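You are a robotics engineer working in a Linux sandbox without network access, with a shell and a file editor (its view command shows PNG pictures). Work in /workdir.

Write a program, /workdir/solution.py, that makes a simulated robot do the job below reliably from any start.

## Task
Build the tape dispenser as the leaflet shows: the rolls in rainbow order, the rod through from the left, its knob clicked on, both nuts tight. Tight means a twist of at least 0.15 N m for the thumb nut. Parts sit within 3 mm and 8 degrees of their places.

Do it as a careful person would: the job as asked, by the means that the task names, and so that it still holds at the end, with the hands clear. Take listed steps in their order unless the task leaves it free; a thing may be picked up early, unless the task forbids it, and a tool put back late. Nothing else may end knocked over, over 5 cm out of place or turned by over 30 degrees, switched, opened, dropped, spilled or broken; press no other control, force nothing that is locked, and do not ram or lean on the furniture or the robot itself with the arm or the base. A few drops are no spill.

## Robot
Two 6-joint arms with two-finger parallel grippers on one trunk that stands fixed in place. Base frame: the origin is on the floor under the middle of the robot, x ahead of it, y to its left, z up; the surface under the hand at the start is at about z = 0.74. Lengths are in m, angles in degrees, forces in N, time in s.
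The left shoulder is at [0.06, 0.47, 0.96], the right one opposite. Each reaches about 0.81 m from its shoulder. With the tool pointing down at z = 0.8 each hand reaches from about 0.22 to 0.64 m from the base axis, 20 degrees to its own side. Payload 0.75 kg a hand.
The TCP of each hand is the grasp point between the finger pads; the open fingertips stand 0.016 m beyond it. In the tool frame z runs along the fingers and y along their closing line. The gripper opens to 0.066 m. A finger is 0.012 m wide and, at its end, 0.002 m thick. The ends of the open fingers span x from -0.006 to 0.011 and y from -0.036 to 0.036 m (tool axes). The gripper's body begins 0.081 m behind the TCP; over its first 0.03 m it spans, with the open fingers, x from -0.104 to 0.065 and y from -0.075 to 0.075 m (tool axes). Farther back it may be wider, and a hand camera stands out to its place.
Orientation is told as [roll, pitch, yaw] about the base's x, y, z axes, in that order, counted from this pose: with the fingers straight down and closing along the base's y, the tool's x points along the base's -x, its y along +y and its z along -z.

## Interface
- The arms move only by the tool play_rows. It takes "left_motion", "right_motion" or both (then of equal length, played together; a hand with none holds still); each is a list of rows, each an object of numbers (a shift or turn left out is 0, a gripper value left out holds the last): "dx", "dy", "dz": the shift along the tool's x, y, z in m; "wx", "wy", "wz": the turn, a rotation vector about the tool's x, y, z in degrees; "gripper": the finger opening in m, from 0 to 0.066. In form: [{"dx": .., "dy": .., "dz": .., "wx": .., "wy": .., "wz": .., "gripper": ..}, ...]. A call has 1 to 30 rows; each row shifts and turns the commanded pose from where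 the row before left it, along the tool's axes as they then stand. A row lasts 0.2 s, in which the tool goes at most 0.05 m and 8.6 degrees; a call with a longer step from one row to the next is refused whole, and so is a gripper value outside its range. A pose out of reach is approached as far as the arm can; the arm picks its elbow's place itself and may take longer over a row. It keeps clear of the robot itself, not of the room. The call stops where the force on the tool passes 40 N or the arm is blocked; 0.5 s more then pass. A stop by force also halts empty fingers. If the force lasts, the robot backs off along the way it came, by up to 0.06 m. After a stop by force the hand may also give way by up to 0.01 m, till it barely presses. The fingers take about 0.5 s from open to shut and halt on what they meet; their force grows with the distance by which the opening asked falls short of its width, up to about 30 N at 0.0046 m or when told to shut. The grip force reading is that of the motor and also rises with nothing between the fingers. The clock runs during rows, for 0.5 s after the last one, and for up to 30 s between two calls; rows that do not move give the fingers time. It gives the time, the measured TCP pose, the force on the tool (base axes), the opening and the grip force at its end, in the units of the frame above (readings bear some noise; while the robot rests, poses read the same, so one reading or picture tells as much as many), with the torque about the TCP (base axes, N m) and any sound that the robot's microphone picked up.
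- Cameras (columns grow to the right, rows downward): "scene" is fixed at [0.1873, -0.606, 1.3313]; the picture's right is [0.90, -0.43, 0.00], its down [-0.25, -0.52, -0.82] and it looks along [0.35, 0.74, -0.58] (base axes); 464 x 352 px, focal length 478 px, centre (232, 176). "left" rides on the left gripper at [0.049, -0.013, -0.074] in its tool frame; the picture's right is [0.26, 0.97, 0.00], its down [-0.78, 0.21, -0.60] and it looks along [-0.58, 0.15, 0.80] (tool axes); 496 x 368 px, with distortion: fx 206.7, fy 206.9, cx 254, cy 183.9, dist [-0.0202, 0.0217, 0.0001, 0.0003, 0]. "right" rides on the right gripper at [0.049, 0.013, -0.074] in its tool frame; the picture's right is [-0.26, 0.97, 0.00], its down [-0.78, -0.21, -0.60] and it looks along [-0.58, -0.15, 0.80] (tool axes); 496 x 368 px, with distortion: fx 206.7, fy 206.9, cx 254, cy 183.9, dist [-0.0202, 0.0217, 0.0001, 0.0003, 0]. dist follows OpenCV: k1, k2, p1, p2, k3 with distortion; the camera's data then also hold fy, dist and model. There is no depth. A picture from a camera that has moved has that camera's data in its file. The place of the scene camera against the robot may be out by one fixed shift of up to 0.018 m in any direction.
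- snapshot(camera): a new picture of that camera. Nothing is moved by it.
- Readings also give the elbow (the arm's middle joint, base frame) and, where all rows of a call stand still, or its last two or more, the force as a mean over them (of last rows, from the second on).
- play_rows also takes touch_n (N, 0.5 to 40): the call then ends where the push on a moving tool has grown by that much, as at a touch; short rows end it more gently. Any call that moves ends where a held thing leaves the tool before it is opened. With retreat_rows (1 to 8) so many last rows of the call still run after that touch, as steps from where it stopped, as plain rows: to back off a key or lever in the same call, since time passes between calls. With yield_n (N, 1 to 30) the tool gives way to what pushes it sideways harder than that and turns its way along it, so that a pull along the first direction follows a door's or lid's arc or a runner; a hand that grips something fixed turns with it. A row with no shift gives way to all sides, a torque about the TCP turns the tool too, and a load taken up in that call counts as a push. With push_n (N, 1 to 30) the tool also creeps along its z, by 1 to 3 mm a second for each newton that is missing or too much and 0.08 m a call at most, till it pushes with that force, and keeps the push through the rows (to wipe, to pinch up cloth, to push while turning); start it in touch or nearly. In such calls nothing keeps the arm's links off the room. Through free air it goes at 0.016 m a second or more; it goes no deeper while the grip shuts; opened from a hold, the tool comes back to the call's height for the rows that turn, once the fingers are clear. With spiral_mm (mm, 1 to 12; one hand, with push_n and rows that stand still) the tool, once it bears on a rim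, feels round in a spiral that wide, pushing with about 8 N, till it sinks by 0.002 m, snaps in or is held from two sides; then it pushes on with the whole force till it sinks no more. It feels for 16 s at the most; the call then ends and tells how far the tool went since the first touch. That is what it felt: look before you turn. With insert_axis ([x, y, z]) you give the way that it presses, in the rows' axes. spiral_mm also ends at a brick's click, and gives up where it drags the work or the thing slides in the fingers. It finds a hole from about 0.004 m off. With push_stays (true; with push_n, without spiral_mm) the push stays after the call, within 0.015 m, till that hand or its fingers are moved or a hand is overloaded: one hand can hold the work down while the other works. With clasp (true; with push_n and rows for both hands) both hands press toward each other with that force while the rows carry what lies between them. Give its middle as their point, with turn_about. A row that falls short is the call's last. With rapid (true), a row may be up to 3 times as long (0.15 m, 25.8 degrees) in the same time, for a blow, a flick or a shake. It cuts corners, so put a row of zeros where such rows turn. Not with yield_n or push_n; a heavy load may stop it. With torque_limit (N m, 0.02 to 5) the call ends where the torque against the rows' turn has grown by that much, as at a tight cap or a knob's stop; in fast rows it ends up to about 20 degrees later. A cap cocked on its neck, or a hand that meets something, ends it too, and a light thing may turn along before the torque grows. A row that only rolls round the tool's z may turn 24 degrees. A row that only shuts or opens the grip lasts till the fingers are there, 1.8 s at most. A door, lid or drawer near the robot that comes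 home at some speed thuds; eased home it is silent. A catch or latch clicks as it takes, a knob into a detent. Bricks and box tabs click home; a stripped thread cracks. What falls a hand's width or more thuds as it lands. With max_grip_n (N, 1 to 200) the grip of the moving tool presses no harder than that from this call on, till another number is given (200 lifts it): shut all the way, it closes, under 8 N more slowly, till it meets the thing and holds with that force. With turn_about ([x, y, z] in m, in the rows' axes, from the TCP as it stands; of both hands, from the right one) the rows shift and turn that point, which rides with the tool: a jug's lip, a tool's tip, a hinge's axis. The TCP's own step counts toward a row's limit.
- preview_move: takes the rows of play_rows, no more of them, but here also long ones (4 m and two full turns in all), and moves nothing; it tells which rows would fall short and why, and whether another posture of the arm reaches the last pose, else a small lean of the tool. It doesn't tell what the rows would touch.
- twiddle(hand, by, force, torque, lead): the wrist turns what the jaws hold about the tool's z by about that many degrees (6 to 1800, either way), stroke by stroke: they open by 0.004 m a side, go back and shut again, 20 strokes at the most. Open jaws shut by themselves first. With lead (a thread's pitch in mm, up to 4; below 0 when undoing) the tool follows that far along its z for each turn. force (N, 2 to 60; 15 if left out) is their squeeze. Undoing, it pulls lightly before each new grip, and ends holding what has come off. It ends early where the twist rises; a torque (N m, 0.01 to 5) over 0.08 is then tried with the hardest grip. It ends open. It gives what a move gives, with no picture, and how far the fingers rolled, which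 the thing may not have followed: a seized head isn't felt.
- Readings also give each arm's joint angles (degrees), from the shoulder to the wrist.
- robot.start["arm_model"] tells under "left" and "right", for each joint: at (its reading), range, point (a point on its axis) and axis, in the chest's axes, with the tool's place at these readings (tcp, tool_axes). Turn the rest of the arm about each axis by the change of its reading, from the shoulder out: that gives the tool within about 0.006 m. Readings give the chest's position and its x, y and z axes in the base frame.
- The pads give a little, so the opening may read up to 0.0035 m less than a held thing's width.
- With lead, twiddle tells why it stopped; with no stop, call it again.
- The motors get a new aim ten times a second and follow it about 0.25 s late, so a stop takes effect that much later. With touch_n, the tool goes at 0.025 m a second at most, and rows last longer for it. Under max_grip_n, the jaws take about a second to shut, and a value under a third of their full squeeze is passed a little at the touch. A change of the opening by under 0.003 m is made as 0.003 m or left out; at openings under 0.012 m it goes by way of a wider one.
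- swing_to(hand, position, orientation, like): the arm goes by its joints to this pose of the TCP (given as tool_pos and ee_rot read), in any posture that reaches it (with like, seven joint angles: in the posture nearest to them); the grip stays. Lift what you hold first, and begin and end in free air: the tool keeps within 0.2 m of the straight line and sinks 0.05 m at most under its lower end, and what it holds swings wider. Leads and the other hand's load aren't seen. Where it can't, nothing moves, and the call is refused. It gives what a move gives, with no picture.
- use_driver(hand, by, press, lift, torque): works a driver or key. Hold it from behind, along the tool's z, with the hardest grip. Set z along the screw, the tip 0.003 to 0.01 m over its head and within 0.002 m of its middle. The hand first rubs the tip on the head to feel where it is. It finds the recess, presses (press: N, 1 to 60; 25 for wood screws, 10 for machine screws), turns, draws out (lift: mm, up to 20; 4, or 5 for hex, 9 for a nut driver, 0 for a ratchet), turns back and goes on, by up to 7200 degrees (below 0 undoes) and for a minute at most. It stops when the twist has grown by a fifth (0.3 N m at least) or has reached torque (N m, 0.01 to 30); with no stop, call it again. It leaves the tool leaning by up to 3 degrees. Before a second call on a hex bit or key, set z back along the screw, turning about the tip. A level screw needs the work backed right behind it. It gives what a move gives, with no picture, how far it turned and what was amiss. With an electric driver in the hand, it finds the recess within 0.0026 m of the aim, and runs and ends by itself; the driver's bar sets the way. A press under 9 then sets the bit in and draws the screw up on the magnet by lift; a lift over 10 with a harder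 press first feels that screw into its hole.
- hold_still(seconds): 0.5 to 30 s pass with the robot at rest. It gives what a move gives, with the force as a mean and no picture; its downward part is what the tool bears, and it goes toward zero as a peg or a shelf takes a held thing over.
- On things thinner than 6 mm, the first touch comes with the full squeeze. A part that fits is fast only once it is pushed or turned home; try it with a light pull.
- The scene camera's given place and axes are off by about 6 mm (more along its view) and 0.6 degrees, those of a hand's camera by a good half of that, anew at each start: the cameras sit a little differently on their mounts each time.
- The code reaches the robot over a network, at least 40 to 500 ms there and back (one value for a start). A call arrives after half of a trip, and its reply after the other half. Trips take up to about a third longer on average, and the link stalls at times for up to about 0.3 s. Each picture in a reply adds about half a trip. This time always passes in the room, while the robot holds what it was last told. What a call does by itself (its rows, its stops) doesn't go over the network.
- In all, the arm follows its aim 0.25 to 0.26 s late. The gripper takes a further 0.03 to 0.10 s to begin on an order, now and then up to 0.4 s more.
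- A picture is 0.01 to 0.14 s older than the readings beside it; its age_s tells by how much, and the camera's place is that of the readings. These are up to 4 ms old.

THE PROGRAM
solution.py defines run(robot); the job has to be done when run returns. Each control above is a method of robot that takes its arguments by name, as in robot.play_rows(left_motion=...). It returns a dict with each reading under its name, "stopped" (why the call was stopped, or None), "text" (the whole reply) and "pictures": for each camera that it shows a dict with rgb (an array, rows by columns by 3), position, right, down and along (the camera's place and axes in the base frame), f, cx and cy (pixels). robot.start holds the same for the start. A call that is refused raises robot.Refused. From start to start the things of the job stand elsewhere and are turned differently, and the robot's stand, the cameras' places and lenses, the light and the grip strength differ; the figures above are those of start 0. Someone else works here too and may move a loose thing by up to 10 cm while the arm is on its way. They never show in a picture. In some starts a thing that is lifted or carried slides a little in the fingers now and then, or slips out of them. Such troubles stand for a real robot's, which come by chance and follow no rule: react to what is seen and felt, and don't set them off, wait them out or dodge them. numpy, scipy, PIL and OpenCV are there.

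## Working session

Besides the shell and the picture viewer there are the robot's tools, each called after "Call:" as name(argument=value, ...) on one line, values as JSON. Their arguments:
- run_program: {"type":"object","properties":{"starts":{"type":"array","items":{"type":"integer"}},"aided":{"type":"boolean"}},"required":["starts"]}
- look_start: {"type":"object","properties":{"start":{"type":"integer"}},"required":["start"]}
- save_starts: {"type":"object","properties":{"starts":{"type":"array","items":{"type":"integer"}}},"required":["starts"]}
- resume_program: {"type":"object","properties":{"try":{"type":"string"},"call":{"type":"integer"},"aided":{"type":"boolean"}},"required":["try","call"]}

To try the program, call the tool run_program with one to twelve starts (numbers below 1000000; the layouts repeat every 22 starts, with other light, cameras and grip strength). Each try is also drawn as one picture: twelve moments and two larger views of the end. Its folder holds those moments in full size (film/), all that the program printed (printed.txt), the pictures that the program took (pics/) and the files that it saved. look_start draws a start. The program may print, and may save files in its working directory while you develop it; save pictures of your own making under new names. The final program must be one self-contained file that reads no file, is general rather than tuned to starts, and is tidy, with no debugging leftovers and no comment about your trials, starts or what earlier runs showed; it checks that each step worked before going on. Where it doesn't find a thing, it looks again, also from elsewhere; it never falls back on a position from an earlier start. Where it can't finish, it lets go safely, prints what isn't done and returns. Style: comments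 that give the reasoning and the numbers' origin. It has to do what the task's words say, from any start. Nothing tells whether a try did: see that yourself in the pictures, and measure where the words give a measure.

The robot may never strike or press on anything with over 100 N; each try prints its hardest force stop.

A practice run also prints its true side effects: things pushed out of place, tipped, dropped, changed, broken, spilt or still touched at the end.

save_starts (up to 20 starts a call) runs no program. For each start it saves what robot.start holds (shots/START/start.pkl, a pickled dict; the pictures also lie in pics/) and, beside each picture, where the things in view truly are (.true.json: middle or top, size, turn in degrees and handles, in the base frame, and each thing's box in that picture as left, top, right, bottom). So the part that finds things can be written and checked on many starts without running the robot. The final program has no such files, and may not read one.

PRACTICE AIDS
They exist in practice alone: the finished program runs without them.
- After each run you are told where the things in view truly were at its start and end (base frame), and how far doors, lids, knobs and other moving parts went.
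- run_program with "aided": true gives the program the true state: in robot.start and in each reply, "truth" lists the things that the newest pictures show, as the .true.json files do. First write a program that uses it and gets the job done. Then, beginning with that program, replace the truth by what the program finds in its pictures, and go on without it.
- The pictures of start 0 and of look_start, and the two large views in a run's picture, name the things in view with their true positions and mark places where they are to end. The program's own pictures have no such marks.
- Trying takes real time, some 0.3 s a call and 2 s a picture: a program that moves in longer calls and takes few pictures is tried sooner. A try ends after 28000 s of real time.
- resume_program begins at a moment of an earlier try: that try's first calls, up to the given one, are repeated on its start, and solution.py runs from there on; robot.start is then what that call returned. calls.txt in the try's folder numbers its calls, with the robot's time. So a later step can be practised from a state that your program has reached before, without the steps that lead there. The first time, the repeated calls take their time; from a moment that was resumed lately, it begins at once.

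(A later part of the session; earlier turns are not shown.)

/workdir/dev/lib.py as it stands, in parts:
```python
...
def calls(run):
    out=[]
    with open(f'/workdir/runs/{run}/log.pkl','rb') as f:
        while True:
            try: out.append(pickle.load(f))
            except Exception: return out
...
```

```bash
cd /workdir && ls runs/027_start98 | head -30; ls runs/027_start98/film | head -20; sed -n 1,200p dev/lib.py | cut -c1-170
```

```text
calls.txt
film
film.png
log.pkl
looks
out.txt
pics
printed.txt
solution.py
state0046.pkl
state0101.pkl
state0127.pkl
state0151.pkl
state0177.pkl
state0212.pkl
state0239.pkl
state0270.pkl
state0308.pkl
state0338.pkl
state0346.pkl
state0394.pkl
state0428.pkl
state0475.pkl
state0519.pkl
state0563.pkl
state0607.pkl
state0651.pkl
state0695.pkl
state0739.pkl
state0783.pkl
00_0s.png
01_43s.png
02_97s.png
03_182s.png
04_289s.png
05_410s.png
06_634s.png
07_883s.png
08_1094s.png
09_1278s.png
10_1581s.png
11_1860s.png
"""Loads src/*.py into one namespace for offline work."""
import os
os.environ['OPENBLAS_NUM_THREADS']='1'
import glob,pickle,time,sys
JOB=None
def trace(*a): print(*(['#%d'%JOB.robot.n] if JOB else []),*a)
def trace_picture(rig,p):
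    p.i=rig.robot.n; os.makedirs('looks',exist_ok=True); cv2.imwrite(f'looks/{p.i}.png',p.rgb[:,:,::-1])
def trace_move(arm,before,path,commands,pull):
    with open('moves.pkl','ab') as f: pickle.dump((arm.name,before,path,commands,pull,arm.joints),f)
for _f in sorted(glob.glob('/workdir/src/*.py')): exec(compile(open(_f).read(),_f,'exec'))
np.set_printoptions(suppress=True,linewidth=200,precision=2,floatmode='fixed',sign=' ')
def load(run):
    s=int(run.split('start')[1]); start=pickle.load(open(f'/workdir/shots/{s}/start.pkl','rb'))
    W=World(start); P=[]
    for n,d in start['pictures'].items(): p=W.picture(n,d); p.i=0; P.append(p)
    for i,l in enumerate(pickle.load(open(f'/workdir/runs/{run}/log.pkl','rb'))):
        if l['name']=='snapshot':
            for a in W.arms: a.update(l['last'])
            for n,d in l['r']['pictures'].items(): p=W.picture(n,d); p.i=i+1; P.append(p)
    return W,P
KIND={'dispenser base':'base','plate holder':'plate rack','tape holder':'roll rack','rod rest':'rest','spotted tape roll':'roll','divider':'divider','end plate':'end plat
def draw(W,p,things=None,s=3,box=None,robot=False,gam=0.75):
    p.aim(p.jitter); things=W.things if things is None else things
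    im=((p.rgb[:,:,::-1]/255)**gam*255).astype('u1')
    x0,y0,x1,y1=box or (0,0,496,368)
    im=cv2.warpAffine(im,np.array([[s,0,-s*x0+(s-1)/2],[0,s,-s*y0+(s-1)/2]],float),(int((x1-x0)*s),int((y1-y0)*s)),flags=cv2.INTER_CUBIC)
    def pts(P,c,r=1):
        for u in (p.project(P)-(x0,y0))*s+(s-1)/2:
            if abs(u).max()<4000: cv2.circle(im,tuple(np.round(u*16).astype(int)),int(r*16),c,-1,cv2.LINE_AA,4)
    if things:
        for r,P,t in W.visible(p,things): pts(P,(0,0,255),1 if s>1.6 else .5)
    if robot:
        for sh,pose in p.robot_solids():
            for h in sh.hulls: pts(carry(pose,h.points),(0,255,0),1.5)
    cv2.putText(im,str(getattr(p,'i','')),(5,20),0,0.7,(0,255,255),2)
    return im
def around(W,p,c,half,s,things=None,**k):
    p.aim(p.jitter); u=np.round(p.project(np.array(c))).astype(int); return draw(W,p,things,s,(u[0]-half,u[1]-half,u[0]+half,u[1]+half),**k)
def montage(ims,n,f):
    ims=list(ims)
    while len(ims)%n: ims.append(ims[0]*0)
    cv2.imwrite(f,np.vstack([np.hstack(ims[i:i+n]) for i in range(0,len(ims),n)]))
def tw(M): return twist_of(M)/spread(1,1)
def calib(W):
    for a in W.arms: print(a.name,a.offsets,'mount',tw(a.mount@inv(a.read_mount)),'root',tw(shift(-a.shoulder)@a.root@shift(a.shoulder)))
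def best_views(W,P,thing,n,local=(0,0,0),key=None):
    """pictures in which a local point of a thing is nearest and not hidden by the fingers"""
    c=carry(thing.pose,np.array([local])*MM)[0]; out=[]
    for p in P:
        p.aim(p.jitter); u=p.project(c)
        if p.inside(u,15) and not p.cover(p.robot_solids(),4)[int(u[1]),int(u[0])]: out.append((norm(p.pose[:3,3]-c)/p.focal[0],p))
    out.sort(key=lambda x:x[0]); return c,[p for d,p in out[:n]]
def zoomed(W,p,c,half_mm,size=330,**k):
    p.aim(p.jitter); d=(c-p.pose[:3,3])@p.pose[:3,2]; h=half_mm*MM/d*p.focal[0]; u=p.project(np.array(c))
    return cv2.resize(draw(W,p,k.pop('things',None),size/2/h,(u[0]-h,u[1]-h,u[0]+h,u[1]+h),**k),(size,size))
def calls(run):
    out=[]
    with open(f'/workdir/runs/{run}/log.pkl','rb') as f:
        while True:
            try: out.append(pickle.load(f))
            except Exception: return out
def jac(arm,q):
    M=arm.forward(q); D=arm.forward(q+.01*np.eye(6))
    return np.c_[D[:,:3,3]-M[:3,3],Rotation.from_matrix(D[:,:3,:3]@M[:3,:3].T).as_rotvec()].T/(.01*DEG)
def plan_view(W,tag='',s=2,extra=()):
    h=W.clutter.heights; im=cv2.applyColorMap(np.clip(h,0,255).astype('u1'),cv2.COLORMAP_JET); im[h==0]=30
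    im=cv2.resize(im[::-1,::-1],None,fx=s,fy=s,interpolation=cv2.INTER_NEAREST)
    col=dict(red=(0,0,255),orange=(0,140,255),yellow=(0,255,255),green=(0,200,0),blue=(255,120,0),violet=(255,0,170))
    for sh,pose,c in [(t.shape,t.pose,col.get(t.name.split()[0],(220,220,220))) for t in W.things]+list(extra):
        for hull in sh.hulls:
            u=(GRID[-1,-1]-carry(pose,hull.corners)[:,:2])[:,::-1]/CELL*s+s/2
            cv2.polylines(im,[cv2.convexHull((u*16).astype('i4'))],True,c,1,cv2.LINE_AA,4)
    cv2.putText(im,tag,(5,im.shape[0]-8),0,0.5,(255,255,255),1); return im
def trace_try(thing,pose,share,count):
    if os.environ.get('V'): print("   try", thing.name, pose[:3, 3] / MM, "%.2f" % share, count, tw(inv(pose) @ thing.pose))
def f1(v): return '['+' '.join('%.1f'%x for x in np.ravel(v))+']'
SEEN=[]
def trace_track(S,thing,pose,share,count):
    d=tw(inv(pose)@thing.pose)
    SEEN.append('%s %.2f/%d d%.1f,%.1f'%(thing.name[:7],share,count,norm(d[:3]),skew(thing.kind,pose,thing.pose)))
    if share<.6 or share>1 and len(S.pictures)>4: trace('   LOW',thing.name,'%.2f/%d'%(share,count),f1(d))
    if share<.6 and len(S.pictures)<5: dump_look(S.world,S.pictures,[thing],'low')
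def light(p):
    import copy
    p=copy.copy(p)
    for k in('features','edge_distance','hidden','glare'): p.__dict__.pop(k,None)
    return p
def dump_look(W,pictures,things,tag='look'):
    os.makedirs('looks',exist_ok=True); P=[light(p) for p in pictures]
    for p in P: p.rgb=None
    c=W.clutter; W.clutter=None
    pickle.dump((W,P,things),open(f'looks/{tag}{pictures[-1].i:04d}.pkl','wb')); W.clutter=c
def trace_look(job,pictures,things):
    trace('   see',''.join(p.arm.name[0] for p in pictures),' | '.join(SEEN)); SEEN.clear(); dump_look(job.world,pictures,things)
def get_look(run,n):
    d=sorted(glob.glob(f'/workdir/runs/*{run}'))[-1]; W,P,T=pickle.load(open(sorted(glob.glob(f'{d}/looks/*{int(n):04d}.pkl'))[0],'rb'))
    for p in P: p.rgb=cv2.imread(f'{d}/looks/{p.i}.png')[:,:,::-1].copy()
    return W,P,T
def state(run,n=-1):
    d=sorted(glob.glob(f'/workdir/runs/*{run}'))[-1]; F=sorted(glob.glob(d+'/state*.pkl'))
    return pickle.load(open(F[n] if n<0 else f'{d}/state{n:04d}.pkl','rb'))
def why(job,arm,q,width,but=(),rival=None):
    """what limits the room of a hand at these joints"""
    P=job.planner; S=arm.solids(q[None],width); out={}
    for t in job.world.things:
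        if t not in but and t.parent not in job.arms: out[t.name]=min(out.get(t.name,99),gaps(S[:2],[(t.shape,t.pose)],.03)[0]/MM,gaps(S[2:],[(t.shape,t.pose)],.03)[0]/MM
    out['beam']=min(gaps(S[:2],[(BEAM,EYE)],.03)[0]/MM,gaps(S[2:],[(BEAM,EYE)],.03)[0]/MM/2.5)
    o=P.other(arm); out['rival']=(gaps(S,rival or o.solids(o.joints,o.width),.06)[0]/MM-15)/3
    for nm,G in(('fingers',S[:2]),('body',S[2:])):
        p=np.hstack([carry(M,h.points) for s,M in G for h in s.hulls])[0]; out['clutter '+nm]=(p[:,2]-job.world.clutter.height(p)).min()/MM
    out['table']=(p[:,2].min()-TABLE)/MM*.4
    return f1(q)+' '+', '.join('%s %.1f'%kv for kv in out.items() if kv[1]<9.9)
Thing.mishaps=0; Thing.hue=None; Thing.fast=False; Arm.in_step=True
def truly(L,n,name,near=None):
    """true centres (mm, base frame), yaw and tilt of the things of this name at call n"""
    T=L[n]['r'].get('truth',[]); b=next(t for k in range(n,-1,-1) for t in L[k]['r'].get('truth',[]) if t['name']=='dispenser base')
    B=shift(np.r_[b['centre'][:2],TABLE])@turn(Z,b['yaw'])
    out=[np.r_[(inv(B)@shift(t['centre']))[:3,3]/MM,(t['yaw']-b['yaw']+90)%180-90,t['tilt']] for t in T if name in t['name']]
    return min(out,key=lambda x:norm(x[:3]-near),default=np.zeros(5)) if near else out
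def story(run,a,b,name,arm='left',at=None):
    """true place (base axes) of the named thing nearest to a hand, beside the hand's estimated tips, call by call"""
    L=calls(run); A=(get_look(run,at)[0] if at else state(run)).arms[arm=='right']
    for n in range(a,b):
        r=L[n]['r']
        if 'left_tool_pos' not in r or arm+'_motion' not in L[n]['k']: continue
        A.update(r); b_=next(t for k in range(n,-1,-1) for t in L[k]['r'].get('truth',[]) if t['name']=='dispenser base')
        B=shift(np.r_[b_['centre'][:2],TABLE])@turn(Z,b_['yaw']); M=inv(B)@A.pose@TIPS
        print(n,f1(truly(L,n,name,tuple(M[:3,3]/MM))),'tips',f1(M[:3,3]/MM),'z',M[:2,2],'w %.1f'%(A.width/MM),f1(A.force),'base',f1(np.array(b_['centre'][:2])/MM),b_['yaw
def pictures_of(run,W,a,b):
    """the pictures that a try took between two calls"""
    run=sorted(glob.glob(f'/workdir/runs/*{run}'))[-1].split('/')[-1]; L=calls(run); P=[]; keep=[(x.read_pose,x.joints,x.width) for x in W.arms]
    for n in range(a,b):
        if L[n]['name']=='snapshot':
            arm=W.arms[L[n]['k']['camera']=='right']; r=next(L[k]['r'] for k in range(n,0,-1) if 'left_tool_pos' in L[k]['r'])
            for x in W.arms: x.update(r)
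            D=dict(L[0]['r']['pictures'][arm.name]); M=arm.read_pose@arm.read_mount
            D.update(rgb=cv2.imread(f'/workdir/runs/{run}/looks/{n}.png')[:,:,::-1].copy(),position=M[:3,3],right=M[:3,0],down=M[:3,1],along=M[:3,2]); p=Picture(D,arm,W.a
    for x,k in zip(W.arms,keep): x.read_pose,x.joints,x.width=k
    return P
def explain(W,t,n=4):
    """the best-reaching tool poses on a thing, and what is in their way"""
    class J: pass
    J.world=W; J.arms=W.arms; J.planner=Planner(W)
    for a in W.arms:
        tools,num,c=holds(t.kind,t.pose); q=a.joints_for(tools); w=GRASPS[t.kind].widths[num]+PLAY
        full=J.planner.price(a,tools,w,c,but=[t]); pc=posture_cost(q)+c
        for k in np.argsort(full+pc)[:n]: print(a.name[0],'grasp',num[k],'w%.0f tilt %.0f'%(w[k]/MM-9,tilt_of(tools[k])),'cost %.1f/%.1f'%(full[k],pc[k]),why(J,a,q[k],w[k
def commands(run,name):
    """for each call that moves this arm: (call, commanded joints at its end, joints read, force, stopped)"""
    L=calls(run); A=Arm(name,L[0]['r']); C=A.read_pose; out=[]
    for n,l in enumerate(L):
        r,k=l['r'],l['k']
        if l['name']=='swing_to' and k['hand']==name:
            C=shift(k['position']); C[:3,:3]=Rotation.from_euler('xyz',k['orientation'],degrees=True).as_matrix()@TOOL_DOWN[:3,:3]
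        elif name+'_motion' in k:
            for row in k[name+'_motion']: C=C@screw(np.array([round(row.get(x,0),4 if x[0]=='d' else 2) for x in('dx','dy','dz','wx','wy','wz')])*spread(1000,1))
        else: continue
        A.update(r)
        if r['stopped'] or 'out of reach' in r['text']: C=A.forward(A.joints+A.lag(A.joints)[0])
        out.append((n,A.inverse(C),A.joints,A.force,r['stopped'],len(k.get(name+'_motion',[])),r['time_s']))
    return A,out
```

```bash
cd /workdir && cat > tmp/d98.py <<'E'
exec(open('dev/lib.py').read())
L=calls('027_start98')
for n in (337,340,342,344,346,350,360,380,393,470,780):
    T=[t for k in range(n,n-6,-1) for t in L[k]['r'].get('truth',[]) if t['name'] in('divider','plate holder')]
    seen=set()
    for t in T:
        key=tuple(np.round(t['centre'],3))
        if key not in seen: seen.add(key); print(n,t['name'],key,t['yaw'],t['tilt'])
    print()
E
python tmp/d98.py | head -70; cat src/50_motion.py
```

```text
337 divider (np.float64(0.34), np.float64(0.183), np.float64(0.772)) -55.0 0
337 divider (np.float64(0.358), np.float64(0.157), np.float64(0.772)) -55.0 0
337 divider (np.float64(0.328), np.float64(-0.027), np.float64(0.772)) -87.0 0
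337 divider (np.float64(0.329), np.float64(-0.052), np.float64(0.772)) -87.0 0
337 divider (np.float64(0.33), np.float64(-0.078), np.float64(0.772)) -88.0 0
337 divider (np.float64(0.328), np.float64(-0.026), np.float64(0.774)) -87.0 0

340 divider (np.float64(0.34), np.float64(0.183), np.float64(0.772)) -55.0 0
340 divider (np.float64(0.358), np.float64(0.157), np.float64(0.772)) -55.0 0
340 divider (np.float64(0.328), np.float64(-0.027), np.float64(0.772)) -87.0 0
340 divider (np.float64(0.329), np.float64(-0.052), np.float64(0.772)) -87.0 0
340 divider (np.float64(0.33), np.float64(-0.078), np.float64(0.772)) -88.0 0

342 divider (np.float64(0.34), np.float64(0.183), np.float64(0.772)) -55.0 0
342 divider (np.float64(0.358), np.float64(0.157), np.float64(0.772)) -55.0 0
342 divider (np.float64(0.328), np.float64(-0.027), np.float64(0.772)) -87.0 0
342 divider (np.float64(0.329), np.float64(-0.052), np.float64(0.772)) -87.0 0
342 divider (np.float64(0.33), np.float64(-0.078), np.float64(0.772)) -88.0 0

344 divider (np.float64(0.34), np.float64(0.182), np.float64(0.822)) -55.0 0
344 divider (np.float64(0.357), np.float64(0.158), np.float64(0.772)) -55.0 0
344 divider (np.float64(0.328), np.float64(-0.027), np.float64(0.772)) -87.0 0
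344 divider (np.float64(0.329), np.float64(-0.052), np.float64(0.772)) -87.0 0
344 divider (np.float64(0.33), np.float64(-0.078), np.float64(0.772)) -88.0 0
344 divider (np.float64(0.34), np.float64(0.183), np.float64(0.772)) -55.0 0
344 divider (np.float64(0.358), np.float64(0.157), np.float64(0.772)) -55.0 0

346 divider (np.float64(0.192), np.float64(0.116), np.float64(0.742)) -130.0 90
346 divider (np.float64(0.357), np.float64(0.158), np.float64(0.772)) -55.0 0
346 divider (np.float64(0.328), np.float64(-0.027), np.float64(0.772)) -87.0 0
346 divider (np.float64(0.329), np.float64(-0.052), np.float64(0.772)) -87.0 0
346 divider (np.float64(0.33), np.float64(-0.078), np.float64(0.772)) -88.0 0
346 divider (np.float64(0.34), np.float64(0.182), np.float64(0.822)) -55.0 0
346 divider (np.float64(0.34), np.float64(0.183), np.float64(0.772)) -55.0 0
346 divider (np.float64(0.358), np.float64(0.157), np.float64(0.772)) -55.0 0

350 divider (np.float64(0.192), np.float64(0.116), np.float64(0.742)) -130.0 90
350 divider (np.float64(0.357), np.float64(0.158), np.float64(0.772)) -55.0 0
350 divider (np.float64(0.328), np.float64(-0.027), np.float64(0.772)) -87.0 0
350 divider (np.float64(0.329), np.float64(-0.052), np.float64(0.772)) -87.0 0
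350 divider (np.float64(0.33), np.float64(-0.078), np.float64(0.772)) -88.0 0

360 divider (np.float64(0.192), np.float64(0.116), np.float64(0.742)) -130.0 90
360 divider (np.float64(0.357), np.float64(0.158), np.float64(0.772)) -55.0 0
360 divider (np.float64(0.328), np.float64(-0.027), np.float64(0.772)) -87.0 0
360 divider (np.float64(0.329), np.float64(-0.052), np.float64(0.772)) -87.0 0
360 divider (np.float64(0.33), np.float64(-0.078), np.float64(0.772)) -88.0 0

380 divider (np.float64(0.192), np.float64(0.116), np.float64(0.742)) -130.0 90
380 divider (np.float64(0.357), np.float64(0.158), np.float64(0.772)) -55.0 0
380 divider (np.float64(0.328), np.float64(-0.027), np.float64(0.772)) -87.0 0
380 divider (np.float64(0.329), np.float64(-0.052), np.float64(0.772)) -87.0 0
380 divider (np.float64(0.33), np.float64(-0.078), np.float64(0.772)) -88.0 0

393 divider (np.float64(0.192), np.float64(0.116), np.float64(0.742)) -130.0 90
393 divider (np.float64(0.357), np.float64(0.158), np.float64(0.772)) -55.0 0
393 divider (np.float64(0.328), np.float64(-0.027), np.float64(0.772)) -87.0 0
393 divider (np.float64(0.329), np.float64(-0.052), np.float64(0.772)) -87.0 0
393 divider (np.float64(0.33), np.float64(-0.078), np.float64(0.772)) -88.0 0

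470 divider (np.float64(0.192), np.float64(0.116), np.float64(0.742)) -130.0 90
470 divider (np.float64(0.325), np.float64(0.026), np.float64(0.772)) -87.0 0
470 divider (np.float64(0.328), np.float64(-0.026), np.float64(0.772)) -87.0 0
470 divider (np.float64(0.329), np.float64(-0.052), np.float64(0.772)) -87.0 0
470 divider (np.float64(0.33), np.float64(-0.078), np.float64(0.772)) -88.0 0

780 divider (np.float64(0.192), np.float64(0.116), np.float64(0.742)) -130.0 90
780 divider (np.float64(0.325), np.float64(0.026), np.float64(0.772)) -87.0 0
780 divider (np.float64(0.328), np.float64(-0.026), np.float64(0.772)) -87.0 0
780 divider (np.float64(0.329), np.float64(-0.052), np.float64(0.772)) -87.0 0
# ---------------------------------------------------------------------------- motion

# A joint that is made to move at all stops about this far from where it should.
SCATTER = np.array([0.06, 0.18, 0.16, 0.11, 0.13, 0.15])
BLOCKED = 18.0  # N upward; friction alone reads half of this
EMPTY = 0.3 * MM  # shut jaws read less than this
STIFFNESS = np.array([2.2, 3.0, 3.5, 1.7, 1.7, 0.5])  # N m for each degree that a command leads its joint
LONGEST_ROW = spread(48, 8.4)[[0, 3]]
ROW_GRAIN = spread(0.1, 0.01)  # the robot rounds each row to this


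class Rig:
    """Moves the arms to where they are really meant to be, in spite of their friction and sag."""

    def __init__(self, robot):
        self.robot = robot
        self.world = World(robot.start)
        self.arms = self.world.arms
        self.sounds = ""

    def call(self, name, **arguments):
        reply = getattr(self.robot, name)(**arguments)
        for arm in self.arms:
            arm.update(reply)
        self.sounds += str(reply.get("heard") or "")
        if reply["stopped"]:  # this resets the commands of both arms, even of one that stood still
            for arm in self.arms:
                arm.lose_step()
        return reply

    def swing(self, arm, joints):
        """Go by the robot's own planner. Rows count from the commanded pose, which is known from here on."""
        command = arm.forward(joints + arm.lag(joints)[0])
        turned = Rotation.from_matrix((command @ TOOL_DOWN)[:3, :3]).as_euler("xyz", degrees=True)
        with suppress(self.robot.Refused):
            reply = self.call("swing_to", hand=arm.name, position=command[:3, 3].tolist(), orientation=turned.tolist(),
                              like=np.insert(joints, 2, 0).tolist())
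            if not reply["stopped"]:
                arm.command, arm.in_step = command, True

    def snapshot(self, arm):
        picture = Picture(self.robot.snapshot(camera=arm.name)["pictures"][arm.name], arm, self.arms)
        trace_picture(self, picture)
        return picture

    def play(self, commands, width=None, free=False, **options):
        """Send joint commands, one a row, to one arm or both. Only a move through free air may fall short."""
        count = max(len(joints) for joints in commands.values())
        poses = np.stack([np.r_[[arm.command], arm.forward(joints[np.minimum(np.arange(count), len(joints) - 1)])]
                          for arm, joints in commands.items()], 1)
        stops = []
        for here, there in zip(poses, poses[1:]):
            parts = int(max((norm(twist_of(move).reshape(2, 3)) / LONGEST_ROW).max() for move in inv(here) @ there)) + 1
            stops.extend(zip(*(blend(a, b, np.linspace(0, 1, parts + 1)[1:]) for a, b in zip(here, there))))
        for first in range(0, len(stops), 30):
            motions = {}
            for k, arm in enumerate(commands):
                rows = motions[arm.name + "_motion"] = []
                for stop in stops[first:first + 30]:
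                    step = np.rint(twist_of(inv(arm.command) @ stop[k]) / ROW_GRAIN) * ROW_GRAIN
                    rows.append(dict(zip(("dx", "dy", "dz", "wx", "wy", "wz"), (step / spread(1000, 1)).round(4).tolist())))
                    arm.command = arm.command @ screw(step)
                if width is not None:
                    rows[0]["gripper"] = float(width)
            reply = self.call("play_rows", **motions, **options)
            short = "out of reach" in reply["text"]
            for arm in commands if short else ():
                arm.lose_step()
            if reply["stopped"] or short:
                break
        if "the held thing left" in reply["text"]:
            self.call("hold_still", seconds=1.5)  # gentle jaws take that long to shut
        for arm in self.arms:
            thing = self.world.load(arm)
            if thing and arm.width < EMPTY:
                self.world.forget(thing)
                raise Trouble(f"the {thing.name} has left the fingers")
        if short and not free:
            raise Trouble("a hand cannot get to where it is needed")
        return reply

    def lead(self, arm, path):
        """Commands that make the joints follow a path: each is pulled ahead the way it has to go."""
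        sag, friction = arm.lag(arm.joints)
        pull = np.clip((arm.inverse(arm.command) - arm.joints - sag) / friction, -0.5, 0.5)
        commands, passed = [], arm.joints
        for joints in path:
            going = np.abs(joints - passed) > 0.015
            pull = np.where(going, np.sign(joints - passed), pull)
            passed = np.where(going, joints, passed)
            sag, friction = arm.lag(joints)
            commands.append(joints + sag + pull * friction)
        return np.array(commands)

    def follow(self, arm, path, free=False, **options):
        """Follow joints that are a row apart. What a move through free air falls short trims the sag."""
        before = arm.joints
        reply = self.play({arm: self.lead(arm, path)}, free=free, **options)
        if free and arm.in_step:
            arm.trim = arm.trim + 0.12 * np.clip(path[-1] - arm.joints, -0.4, 0.4) * (np.abs(path[-1] - before) > 0.5)
        return reply

    def pace(self, arm, path, speed):
        """Joints a row apart along a dense path, at up to this speed (mm a second) and easing out."""
        poses = arm.forward(path)
        lengths = np.maximum(norm(np.diff(poses[:, :3, 3], axis=0)) / MM, 4.5 * angle_between(poses[:-1], poses[1:]))
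        lengths = np.r_[0, np.cumsum(lengths + 1e-6)]
        shares = np.linspace(0, 1, int(1.25 * lengths[-1] / (0.2 * speed)) + 3)[1:]
        marks = lengths[-1] * np.r_[0.6 * shares + 0.4 * np.sin(shares * np.pi / 2) ** 2, 1]
        return np.stack([np.interp(marks, lengths, joint) for joint in path.T], -1)

    def go(self, arm, path, speed, **options):
        return self.follow(arm, self.pace(arm, path, speed), **options)

    def glide(self, arm, stops, speed, **options):
        """Go straight to a tool pose, or from each of a stack of them to the next."""
        stops = [arm.pose, *np.reshape(stops, (-1, 4, 4))]
        poses = np.vstack([blend(a, b, np.linspace(0, 1, 30)) for a, b in zip(stops, stops[1:])])
        return self.go(arm, arm.joints_for(poses), speed, **options)

    def press(self, forces, poses=None, holder=None):
        """Let hands bear on what they hold with these forces; they are to stay where they are, or in the given poses.

        A holder only stands against the other hand, so it need not overcome its friction.
        """
        commands = {}
        for arm, force in forces.items():
            joints = arm.joints_for(poses[arm]) if poses else arm.joints
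            sag, friction = arm.lag(joints)
            lead = arm.levers(joints, TIPS) @ force / STIFFNESS
            lead += np.clip(lead, -friction, friction) * (arm is not holder)
            commands[arm] = np.linspace(arm.inverse(arm.command), joints + sag + lead, 5)[1:]
        return self.play(commands)

    def grip(self, arm, width, **options):
        return self.call("play_rows", **{arm.name + "_motion": [{"gripper": float(width)}]}, **options)

    def settle(self, arm, goal, frame, limits, rounds=7):
        """Bring a frame that rides on the tool within limits (a twist in its axes) of where the goal puts it.

        Each joint that is moved adds its scatter, so only those are moved that pay their way. Steps are
        kept small, as a nearly straight wrist would ask for huge ones.
        """
        choices = np.array(list(itertools.product((0, 1), repeat=6)))[1:]
        for _ in range(rounds):
            back = inv(arm.pose @ frame)
            miss = twist_of(back @ goal @ frame) / limits
            if np.abs(miss).max() < 1:
                return True
            if arm.force[2] > BLOCKED:
                break
            slopes = np.array([twist_of(back @ pose @ frame) for pose in arm.pose_at(arm.joints + 0.01 * np.eye(6))])
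            slopes = slopes.T / 0.01 / limits[:, None] * choices[:, None]
            steps = dot(inv(np.swapaxes(slopes, 1, 2) @ slopes + np.eye(6) / 9), (miss @ slopes)[:, None])
            steps /= np.maximum(np.abs(steps).max(1, keepdims=True) / 4, 1)
            expected = norm(dot(slopes, steps[:, None]) - miss) ** 2 + ((slopes * SCATTER) ** 2).sum((1, 2))
            self.follow(arm, arm.joints + np.outer((0.5, 1, 1), steps[expected.argmin()]))
        return False
```

View /workdir/runs/027_start98/film.png

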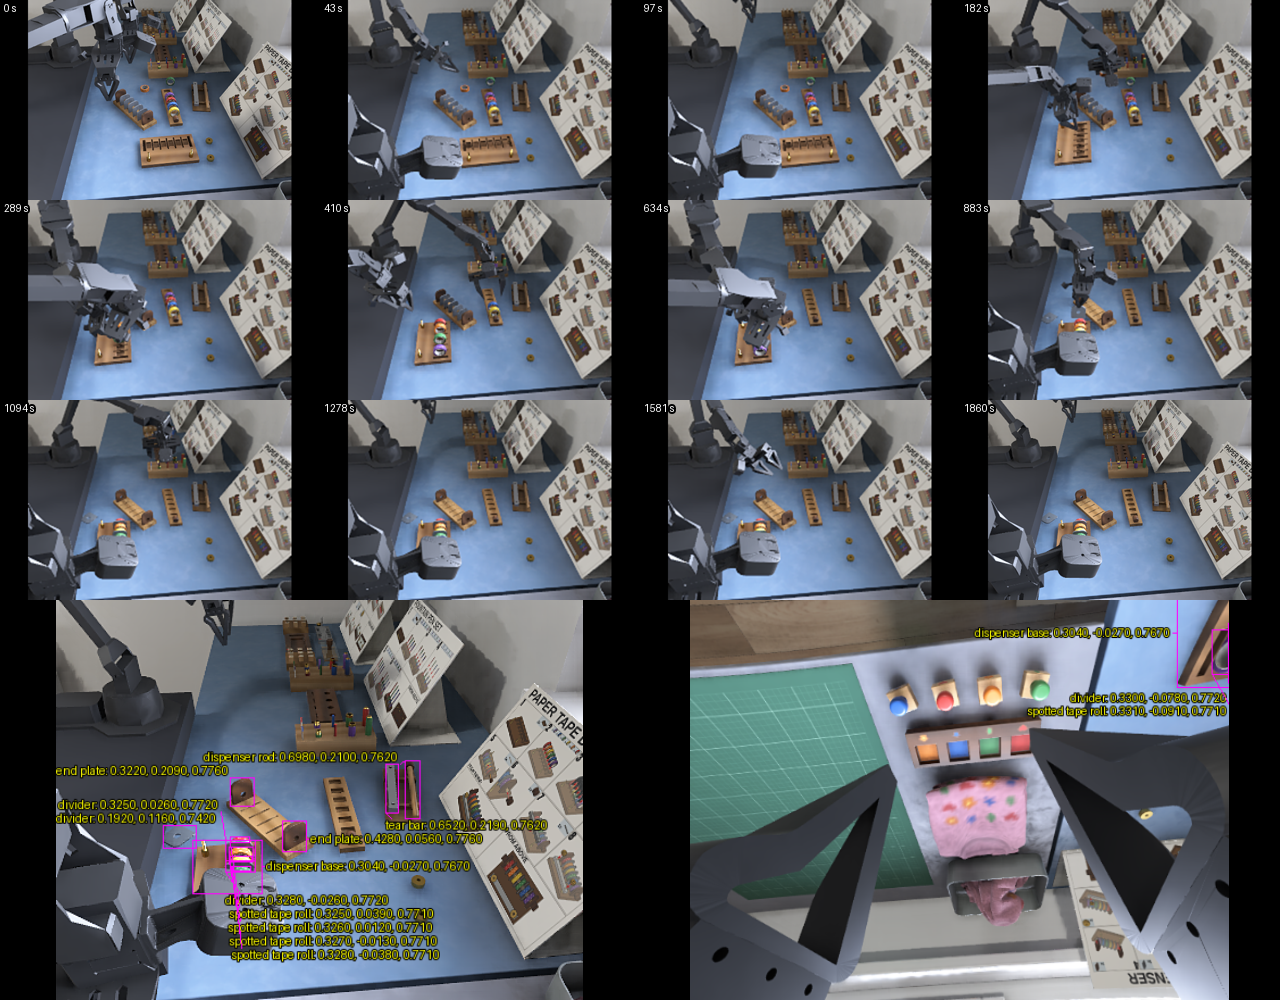

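```bash
cd /workdir && cat src/15_kinds.py src/55_handle.py
```

```text
# ---------------------------------------------------------------------------- how things lie and are held

CARRIERS = ["base", "plate rack", "roll rack", "rest"]
LONG = CARRIERS + ["rod", "bar"]
PLATES = ["divider", "end plate"]
KIT = CARRIERS + 2 * ["end plate"] + 5 * ["divider"] + 6 * ["roll"] + ["knob", "rod", "bar", "nut", "nut"]

FLIPS = turn(Z, (0, 180))
SPINS = np.arange(0, 360, 10)
PINCH = FLIPS @ TOOL_DOWN @ mm(-PAD_X, 0, -FINGERTIP)  # from above, fingertips at the origin, closing along y
ON_END = turn(Y, (90, -90))

# Turns that leave a thing as it was.
SYMMETRY = {"base": EYE, "plate rack": FLIPS, "roll rack": FLIPS, "rest": EYE,
            "roll": combine(FLIPS, turn(X, SPINS)), "divider": FLIPS, "end plate": FLIPS,
            "rod": turn(X, SPINS), "knob": turn(X, SPINS), "bar": combine(FLIPS, turn(X, (0, 180))), "nut": turn(Z, SPINS)}

# The ways in which a thing can rest on a level surface through the origin.
RESTS = {"base": [EYE], "plate rack": [EYE], "roll rack": [EYE], "rest": [EYE],
         "roll": [mm(z=7.5) @ ON_END[0], mm(z=21)],
         "divider": [mm(z=2) @ ON_END[0], mm(z=-PLATE_FOOT), mm(z=25) @ turn(X, 90)],
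         "end plate": [mm(z=4.5) @ ON_END[0], mm(z=-PLATE_FOOT), mm(z=25) @ turn(X, 90)],
         "rod": [mm(z=8.8) @ turn(Y, 1.6)],
         "knob": [*(mm(z=10) @ ON_END), mm(z=11)],
         "bar": [mm(z=6), mm(z=9) @ turn(X, 90)],
         "nut": [mm(z=7.5), mm(z=12.3) @ ON_END[0], mm(z=7.5) @ turn(X, 180)]}

# How far a thing is expected to move between two looks.
ON_TABLE = np.diag(spread((4, 4, 0.02), (0.01, 0.01, 3)))
ANYHOW = np.diag(spread(3, 6))
RIDING = np.diag(spread(0.6, 1))
IN_HAND = np.diag(spread((1.5, 0.7, 1.5), (2, 3, 1)))  # about the fingertips, in the tool's axes
ASKEW = np.diag(spread((2, 1, 2), (6, 5, 4)))
ON_STUD = np.diag(spread((1.5, 1.5, 0.7), 1))
TIPS = mm(PAD_X, 0, FINGERTIP - 3)


def play_of(thing):
    if isinstance(thing.parent, Arm):
        return adjoint(inv(thing.local) @ TIPS) @ IN_HAND * (2 if thing.kind == "roll" else 1)  # a roll gives
    return ON_TABLE if thing.kind in CARRIERS else ON_STUD if thing.kind == "nut" and thing.parent else ANYHOW / 2


# Where each kind of part can sit on the base or a rack.
SEATS = {("divider", "base"): mm(SLOTS[1:-1], AXIS_Y, AXIS_Z), ("divider", "plate rack"): mm(RACK_SLOTS[1:-1], 0, AXIS_Z),
         ("end plate", "base"): mm(SLOTS[::6], AXIS_Y, AXIS_Z), ("end plate", "plate rack"): mm(RACK_SLOTS[::6], 0, AXIS_Z),
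         ("roll", "base"): mm(POCKETS, AXIS_Y, ROLL_Z), ("roll", "roll rack"): mm(RACK_POCKETS, 0, 28.8),
         ("rod", "base"): mm([-4], AXIS_Y, AXIS_Z), ("rod", "rest"): mm(0, 24.5, 22) @ FLIPS,
         ("knob", "base"): mm([95], AXIS_Y, AXIS_Z), ("knob", "roll rack"): FLIPS @ mm(102, 0, 21),
         ("bar", "base"): mm([0], STUD_Y, 34), ("bar", "rest"): mm([0], -22, 22),
         ("nut", "base"): mm(STUDS, STUD_Y, 47.5)}
# How a part may stand in a seat, the likeliest first. A plate leans in its slot, on top of it, or has gone down
# with one corner only; the rod is short of home.
FOOT = mm(z=PLATE_FOOT)
STANDS = np.r_[combine(mm(z=(0, 11)), turn(Y, (0, 3.5, -3.5))), mm(0, (5, -5), 6) @ turn(X, (14, -14))]
IN_SEAT = dict.fromkeys(PLATES, FOOT @ STANDS @ inv(FOOT))
IN_SEAT["rod"] = mm((0, -4, -8))
ROD_TIP = 101.0  # from the rod's middle
RUN_UP = {"rod": -200.0, "knob": 32.0}  # so far (mm) from its seat, either is 20 mm short of meeting anything


class Seat:
    """A place for a thing: on a carrier (the base or a rack), or on the table if that is None."""

    def __init__(self, carrier, local):
        self.carrier, self.local = carrier, local

    @property
    def pose(self):
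        return self.carrier.pose @ self.local if self.carrier else self.local

    def run_up(self, kind):
        """The shift to where a thing starts on its straight way in."""
        endwise = kind in RUN_UP and self.carrier and self.carrier.kind == "base"
        return MM * (RUN_UP[kind] * self.pose[:3, 0] if endwise else 50 * Z)

    def rise(self, thing):
        """How far (mm) a thing stands above this place."""
        return (inv(self.pose) @ thing.pose)[2, 3] / MM

    def has(self, thing, millimetres=2.8, degrees=7.5):
        """Whether a thing sits here; the task allows 3 mm and 8 degrees."""
        return bool(norm(thing.pose[:3, 3] - self.pose[:3, 3]) < millimetres * MM
                    and skew(thing.kind, thing.pose, self.pose) < degrees)


def skew(kind, a, b):
    """The angle between two poses of a thing, its symmetry aside."""
    if kind in ("roll", "rod", "knob", "nut"):
        cosine = (inv(a) @ b).diagonal()[2 if kind == "nut" else 0]
        return np.degrees(np.arccos(np.clip(abs(cosine) if kind == "roll" else cosine, -1, 1)))
    return angle_between(combine(a, SYMMETRY[kind]), b).min()


def seats_on(carriers, kind):
    return [Seat(carrier, local) for carrier in carriers for local in SEATS.get((kind, carrier.kind), ())]


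def free_seats(world, kind):
    return [seat for seat in seats_on(world.things, kind) if not any(seat.has(other, 13, 181) for other in world.all(kind, "knob"))]


class Grasps:
    """Ways to hold one kind of thing: tool poses in its axes, its width there, and the cost of fitting it so held."""

    def __init__(self):
        self.poses, self.closings = np.zeros((2, 0, 4, 4))
        self.widths, self.costs, self.flat = np.zeros((3, 0))

    def add(self, frame, leans, beyond, width, cost=0.0, askew=0, flat=False):
        """Close along a frame's y, the hand leaning toward its x, with the fingertips some mm beyond its origin.

        Jaws that close a little askew square the thing up. flat says that it has to lie on its face for this grasp.
        """
        poses, closings = (combine(frame, turn(X, np.multiply(askew, k)), turn(Y, leans), mm(z=-beyond), PINCH) for k in (0, 1))
        self.poses, self.closings = np.r_[self.poses, poses], np.r_[self.closings, closings]
        self.widths, self.costs, self.flat = np.c_[[self.widths, self.costs, self.flat], np.tile([[width * MM], [cost], [flat]], len(poses))]
        return self


FACES = turn(Z, 90)
LEANS = np.arange(-50, 51, 10)
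UNABLE = 1000.0  # the cost of what cannot be done


def plate_grasps(thickness, top):
    """A plate is fitted held by its faces or across its width. One that has fallen may offer no more than its hole and one edge."""
    grasps = Grasps().add(mm(z=10 + 0.38 * top) @ FACES, LEANS, 0, thickness).add(EYE, (40, 50), thickness / 5 - 0.8, 50, 4)
    grasps.add(turn(X, (45, 90, 135, 180)) @ mm(z=18) @ FACES, (-50, -25, 0, 25, 50), 0, thickness, 4)
    grasps.add(EYE, (20, 70, 90, 110, 130), thickness / 3, 50, UNABLE)
    for angle, edge in ((0, 25), (90, top), (-90, -PLATE_FOOT)):  # a fingertip in the hole bears 4.7 mm off its middle
        grasps.add(turn(X, angle) @ mm(y=(edge + 4.7) / 2), (-110, -90, -70, 70, 90, 110), thickness / 3, edge - 4.7,
                   UNABLE, flat=True)
    return grasps


# A leaning fingertip meets a round side 2 mm past its widest, so it must reach at least that far.
# The rod's head and the knob end next to an end plate, so there the hand has to lean outward.
GRASPS = {
    "base": Grasps().add(mm((-13, 13), AXIS_Y - 3, BASE_TOP) @ FACES, (-20, 0, 20), 4.5, 35),
    "roll": (Grasps().add(mm(z=11) @ FACES, 0, 0, 15).add(EYE, (0, 20, 35, 45, 55, 70, 90), 3.5, 42, 0.3)
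             .add(mm(2, 18), (40, 50, 70, 90), 0, 6, UNABLE, flat=True).add(mm(z=12) @ FACES @ turn(X, 13), (-15, 0, 15), 0, 18, 4)),
    "divider": plate_grasps(4, 26).add(turn(X, 90) @ mm(y=-1), (50, 70, 90, 110, 130), 1.3, 54, UNABLE),
    "end plate": plate_grasps(9, 34),
    "rod": Grasps().add(mm(-93), LEANS[:5], 4, 22).add(mm((-65, -15, 30)), LEANS, 4, 12, UNABLE),
    "knob": Grasps().add(mm(2), (15, 30, 45, 55), 3.5, 22).add(EYE, (-90, -70, -45, -20, 0, 70, 90), 3.5, 22, UNABLE),
    "bar": (Grasps().add(EYE, LEANS[5:], 2.5, 18).add(mm(45), LEANS, 2.5, 18, 1)
            .add(mm((0, 45)), LEANS, 2.5, 19, 3, askew=(-12, 12)).add(combine(mm((0, 45)), turn(X, (-28, 28))), LEANS, 3.5, 21, 6)),
    "nut": Grasps().add(mm(z=2.5), np.arange(0, 181, 15), 3, 24),
}
# Shut fingertips whose edge bears on the middle of the rod's head.
NUDGES = combine(turn(X, SPINS), mm(-ROD_TIP), turn(Y, (-22, -30, -40, -50)), mm(-5), PINCH)
# ---------------------------------------------------------------------------- looking, taking and putting

# Where the left hand looks from, 0.18 m up; the right one mirrors it. Each is x, y, the lean away
# from the shoulder, the lean sideways and the roll. The varied wrist postures tell the joints' errors apart.
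SURVEY = [(0.55, 0.1, 20, 0, -135), (0.4, 0.1, 40, 0, -135), (0.3, 0.1, -15, 0, -45), (0.3, 0.3, 20, -25, -45),
          (0.4, 0.3, -15, -25, 0), (0.5, 0.3, -15, 25, 90), (0.5, 0.4, 0, 0, 90), (0.55, 0.0, 40, 0, 135),
          (0.55, 0.2, 20, 25, 135), (0.4, 0.2, 40, 25, 135)]


def raised(tool, millimetres):
    """A tool pose raised without the jaws brushing against what lies between them."""
    return shift((Z - tool[2, 1] * tool[:3, 1]) / max(1 - tool[2, 1] ** 2, 0.6) * millimetres * MM) @ tool


def above(tool):
    """A tool pose raised till the fingertips clear everything of the kit."""
    return mm(z=max(15, 58 - ((tool @ TIPS)[2, 3] - TABLE) / MM)) @ raised(tool, 20)


class Worker(Rig):
    """What is done alike for all parts."""

    def __init__(self, robot):
        super().__init__(robot)
        self.planner = Planner(self.world)
        self.surveys = 0
        self.errand = None  # the part last taken, and where it was to go

    def travel(self, arm, goal, ask=True):
        """Go round everything to a tool pose; the other arm is asked to make way if it is free."""
        rival = self.planner.other(arm)
        for attempt in range(8):
            path = self.planner.route(arm, goal)
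            crowded = self.planner.room(arm, arm.joints_for(goal[None]), arm.width, self.world.things,
                                        rival.solids(rival.joints, rival.width)).min() < 1
            if (path is None or crowded) and ask and not self.world.load(rival):
                try:
                    self.park(rival, ask=False)
                except Trouble:  # this arm is in its way
                    self.park(arm, ask=False)
                    self.park(rival, ask=False)
                path = self.planner.route(arm, goal)
            if path is None:
                raise Trouble(f"the {arm.name} hand finds no clear way")
            if not self.go(arm, path, 50 if attempt else 100 if self.world.load(arm) else 150, free=True)["stopped"]:
                if not arm.in_step or np.abs(path[-1] - arm.joints).max() > 1:
                    self.swing(arm, path[-1])
                return
            if arm.joints[2] > 48:  # only a stretched arm mistakes its friction for a collision
                break
        raise Trouble(f"the {arm.name} arm is stopped on its way")

    def park(self, arm, ask=True):
        if np.abs(arm.joints - PARK).max() > 4:
            self.travel(arm, arm.pose_at(PARK), ask)

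    def survey(self):
        """Look over the table with the free hands, each time from a little elsewhere, and take stock."""
        left, pictures = self.arms[0], []
        for arm in self.arms:
            if not self.surveys:
                self.swing(arm, PARK)
            self.park(arm)
        for arm in itertools.filterfalse(self.world.load, self.arms):
            self.grip(arm, WIDE)
            for x, y, lean, side, roll in SURVEY:
                bearing = np.degrees(np.arctan2(y - left.shoulder[1], x - left.shoulder[0]))
                tool = (shift((x, y - 0.015 * (self.surveys % 3), TABLE + 0.18)) @ turn(Z, bearing) @ turn(Y, -lean)
                        @ turn(X, side) @ TOOL_DOWN @ turn(Z, roll * (1 - 0.3 * (self.surveys % 2))))
                self.go(arm, np.linspace(arm.joints, left.inverse(tool), 60), 170, free=True)
                pictures.append(self.snapshot(arm))
            self.go(arm, np.linspace(arm.joints, PARK, 60), 170, free=True)
        if not self.world.things:
            self.world.tie(pictures)
        Search(self.world, pictures).take_stock()
        self.surveys += 1

    def look(self, arms, *things):
        """Measure where some things are, with the cameras as they stand.

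        From close by, a loaded carrier may fit poorly; if the work keeps failing, less is asked of it.
        """
        things, pictures = [thing for thing in things if thing], [self.snapshot(arm) for arm in arms]
        for thing in things:
            lenience = 0.06 * min(self.errand[0].mishaps, 3) if thing.kind in CARRIERS and self.errand else 0
            if Search(self.world, pictures).track(thing, lenience) is False:
                raise Trouble(f"the {thing.name} is not seen where it was expected")
        trace_look(self, pictures, things)

    def watch(self, arm, tools, frame, spots, aspect):
        """Bring the other hand to where it sees some spots (mm) of a frame, clear of this one here and in the given poses.

        Returns the hands whose cameras can be used.
        """
        observer, targets = self.planner.other(arm), carry(frame, np.array(spots) * MM)
        if self.world.load(observer):
            return [arm]
        rival = [solid for joints in (arm.joints, *map(arm.joints_for, tools)) for solid in arm.solids(joints, arm.width)]
        own = unit(targets.mean(0) - (arm.pose @ arm.mount)[:3, 3])
        for view in self.planner.viewpoints(observer, targets, rival, own, frame, aspect)[:5]:
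            path = self.planner.route(observer, view)
            if path is not None and not self.go(observer, path, 150, free=True)["stopped"]:
                return self.arms
        self.park(observer, ask=False)
        return [arm]

    def take(self, arm, thing, tool, width):
        """Close a hand on a thing, with a look from just above it first."""
        grasp = inv(thing.pose) @ tool
        self.travel(arm, above(tool))
        for _ in range(3):
            self.look([arm], thing.parent, thing)
            tools, planned = combine(thing.pose, SYMMETRY[thing.kind], grasp), tool
            tool = tools[angle_between(tools, tool).argmin()]
            if norm(tool[:3, 3] - planned[:3, 3]) < 6 * MM:
                break
            self.glide(arm, above(tool), 60)
        self.descend(arm, thing, tool, width)
        self.close(arm, thing, tool, width)

    def descend(self, arm, thing, tool, width):
        """Bring the jaws round a thing; they are lined up just before they pass its top."""
        top = carry(thing.pose, thing.shape.hulls[0].corners)[:, 2].max()
        gate = raised(tool, np.clip((top - (tool @ TIPS)[2, 3]) / MM + 8, 8, 20))
        self.glide(arm, gate, 60, width=width + PLAY)
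        self.settle(arm, gate, TIPS, spread((2, 1.5, 3), 2))
        self.glide(arm, tool, 30)
        self.settle(arm, tool, TIPS, spread((1.2, 0.8, 1.2), 1.2))

    def close(self, arm, thing, tool, width):
        # The jaws draw the thing to their middle and square it up; along them it stays as it lay.
        miss = twist_of(inv(arm.pose @ TIPS) @ tool @ TIPS)
        self.grip(arm, 0, max_grip_n=12 if thing.kind == "roll" and width > 30 * MM else 200)  # more makes a roll oval
        trace("   grip", thing.name, f1(miss / spread(1, 1)), "width %.1f of %.0f" % (arm.width / MM, width / MM))
        if not max(width - 5 * MM, EMPTY) < arm.width < width + 3 * MM:
            self.let_go(arm, width + PLAY)
            raise Trouble(f"the jaws did not close on the {thing.name} as they should")
        local = TIPS @ screw(miss * (1, 0, 1, 0, 1, 0)) @ inv(tool @ TIPS) @ thing.pose
        faces = local[:3, int(thing.kind == "bar")]
        if abs(faces[1]) > np.cos(20 * DEG) and thing.kind != "roll":
            local = TIPS @ screw(np.r_[0, 0, 0, np.arcsin(np.cross(faces, Y)) * np.sign(faces[1])]) @ inv(TIPS) @ local
        self.world.set(thing, arm.pose @ local, ANYHOW / 50, arm)

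    def let_go(self, arm, width):
        """Open just enough to be free, rise, and only then open wide."""
        self.grip(arm, width)
        self.glide(arm, [raised(arm.pose, 20), above(arm.pose)], 50, free=True)
        self.grip(arm, WIDE)

    def release(self, thing, seat, eyes):
        """Let go of a thing in its seat, and see where it has come to rest."""
        arm = thing.parent
        self.world.set(thing, seat.pose, ANYHOW / 50, seat.carrier)
        self.let_go(arm, arm.width + 6 * MM)
        neighbours = [roll for roll in self.world.all("roll")
                      if thing.kind not in LONG and 0 < norm(roll.pose[:3, 3] - thing.pose[:3, 3]) < 30 * MM]
        self.look(eyes, seat.carrier, thing, *neighbours)
        trace("   rests", thing.name, f1(tw(inv(seat.pose) @ thing.pose)))

    def present(self, thing, seat, offset, spots, aspect="any", end=EYE):
        """Carry a thing to an offset from its seat and observe it there; anew, if it turns out to sit otherwise in the hand."""
        arm = thing.parent
        for _ in range(3):
            cost, _, turned = self.planner.setting(thing, [seat])
            if cost >= UNABLE:
                break
            self.world.set(thing, thing.pose @ turned, ANYHOW / 50, arm)
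            held = thing.local
            self.travel(arm, seat.pose @ offset @ inv(held))
            eyes = self.observe(thing, seat, spots, aspect, end)
            if norm((thing.local - held)[:3, 3]) < 12 * MM and skew(thing.kind, thing.local, held) < 8:
                return eyes
        raise Trouble(f"the {thing.name} cannot be put in place as it is held")

    def observe(self, thing, seat, spots, aspect, end=EYE):
        """See some spots from two sides, while a held thing has room to go on to an end pose. All count from its seat.

        Returns the hands that see.
        """
        arm, tool = thing.parent, seat.pose @ end @ inv(thing.local)
        onward = blend(arm.pose, tool, np.linspace(1, 0, int(norm((tool - arm.pose)[:3, 3]) / 0.06) + 2, False))
        eyes = self.watch(arm, onward, seat.pose, spots, aspect)
        if not arm.in_step:
            self.swing(arm, arm.joints)
        self.look(eyes, seat.carrier, thing)
        return eyes

    def move(self, thing, stops, speed=40.0):
        self.glide(thing.parent, stops @ inv(thing.local), speed)

    def line_up(self, thing, pose, point, limits):
        self.settle(thing.parent, pose @ inv(thing.local), thing.local @ point, limits)

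    def feed(self, thing, seat, before, way, point, limits, eyes, yields=False, tries=12):
        """Bring a point of a held thing from a pose before an opening a way (mm) into it; both count from the seat.

        A move scatters by about as much as the parts have play, and the forces are lost in the arm's
        friction. So it tries gently, tells from the way gone whether it is in, and else backs off and
        tries again. yields says that the carrier or the grip may give instead, which only a look shows.
        """
        ahead, aim, origin = unit(way), EYE, seat.pose[:3, 3]
        aside = unit(np.cross(ahead, self.world.random.normal(size=3)))

        def gone():
            return (inv(seat.pose) @ thing.pose @ point - before @ point)[:3, 3] / MM

        for attempt in range(tries):
            # A short run-up has the joints' friction acting the way it will in the push.
            self.move(thing, seat.pose @ shift(np.outer((-5 * MM, 0)[attempt == 0:], ahead)) @ aim @ before)
            if attempt % 3 == 0:
                self.look(eyes, seat.carrier, thing)
            if norm(gone()) > 9 or norm(seat.pose[:3, 3] - origin) > 15 * MM:
                break
            self.line_up(thing, seat.pose @ aim @ before, point, limits)
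            trace("   feed", attempt, "aim", f1(aim[:3, 3] / MM), "start", f1(gone()))
            if norm(np.cross(gone(), ahead)) > 3.5:
                aim = EYE
                continue
            self.move(thing, shift(seat.pose[:3, :3] @ (way - gone() @ ahead * ahead) * MM) @ thing.pose, 12)
            if yields:
                self.look(eyes, seat.carrier, thing)
            trace("      gone", f1(gone()), f1(thing.parent.force))
            if (way - gone()) @ ahead < 3.3 and norm(way - gone()) < 7 and skew(thing.kind, thing.pose, seat.pose @ before) < 8:
                return True
            # The pictures may be out by as much as the play, too, so later tries spiral outward by the golden angle.
            aside = turn(ahead, 137.5)[:3, :3] @ aside
            aim = shift(aside * 1.3 * limits[:3].min() * np.sqrt(attempt))
        return False
```

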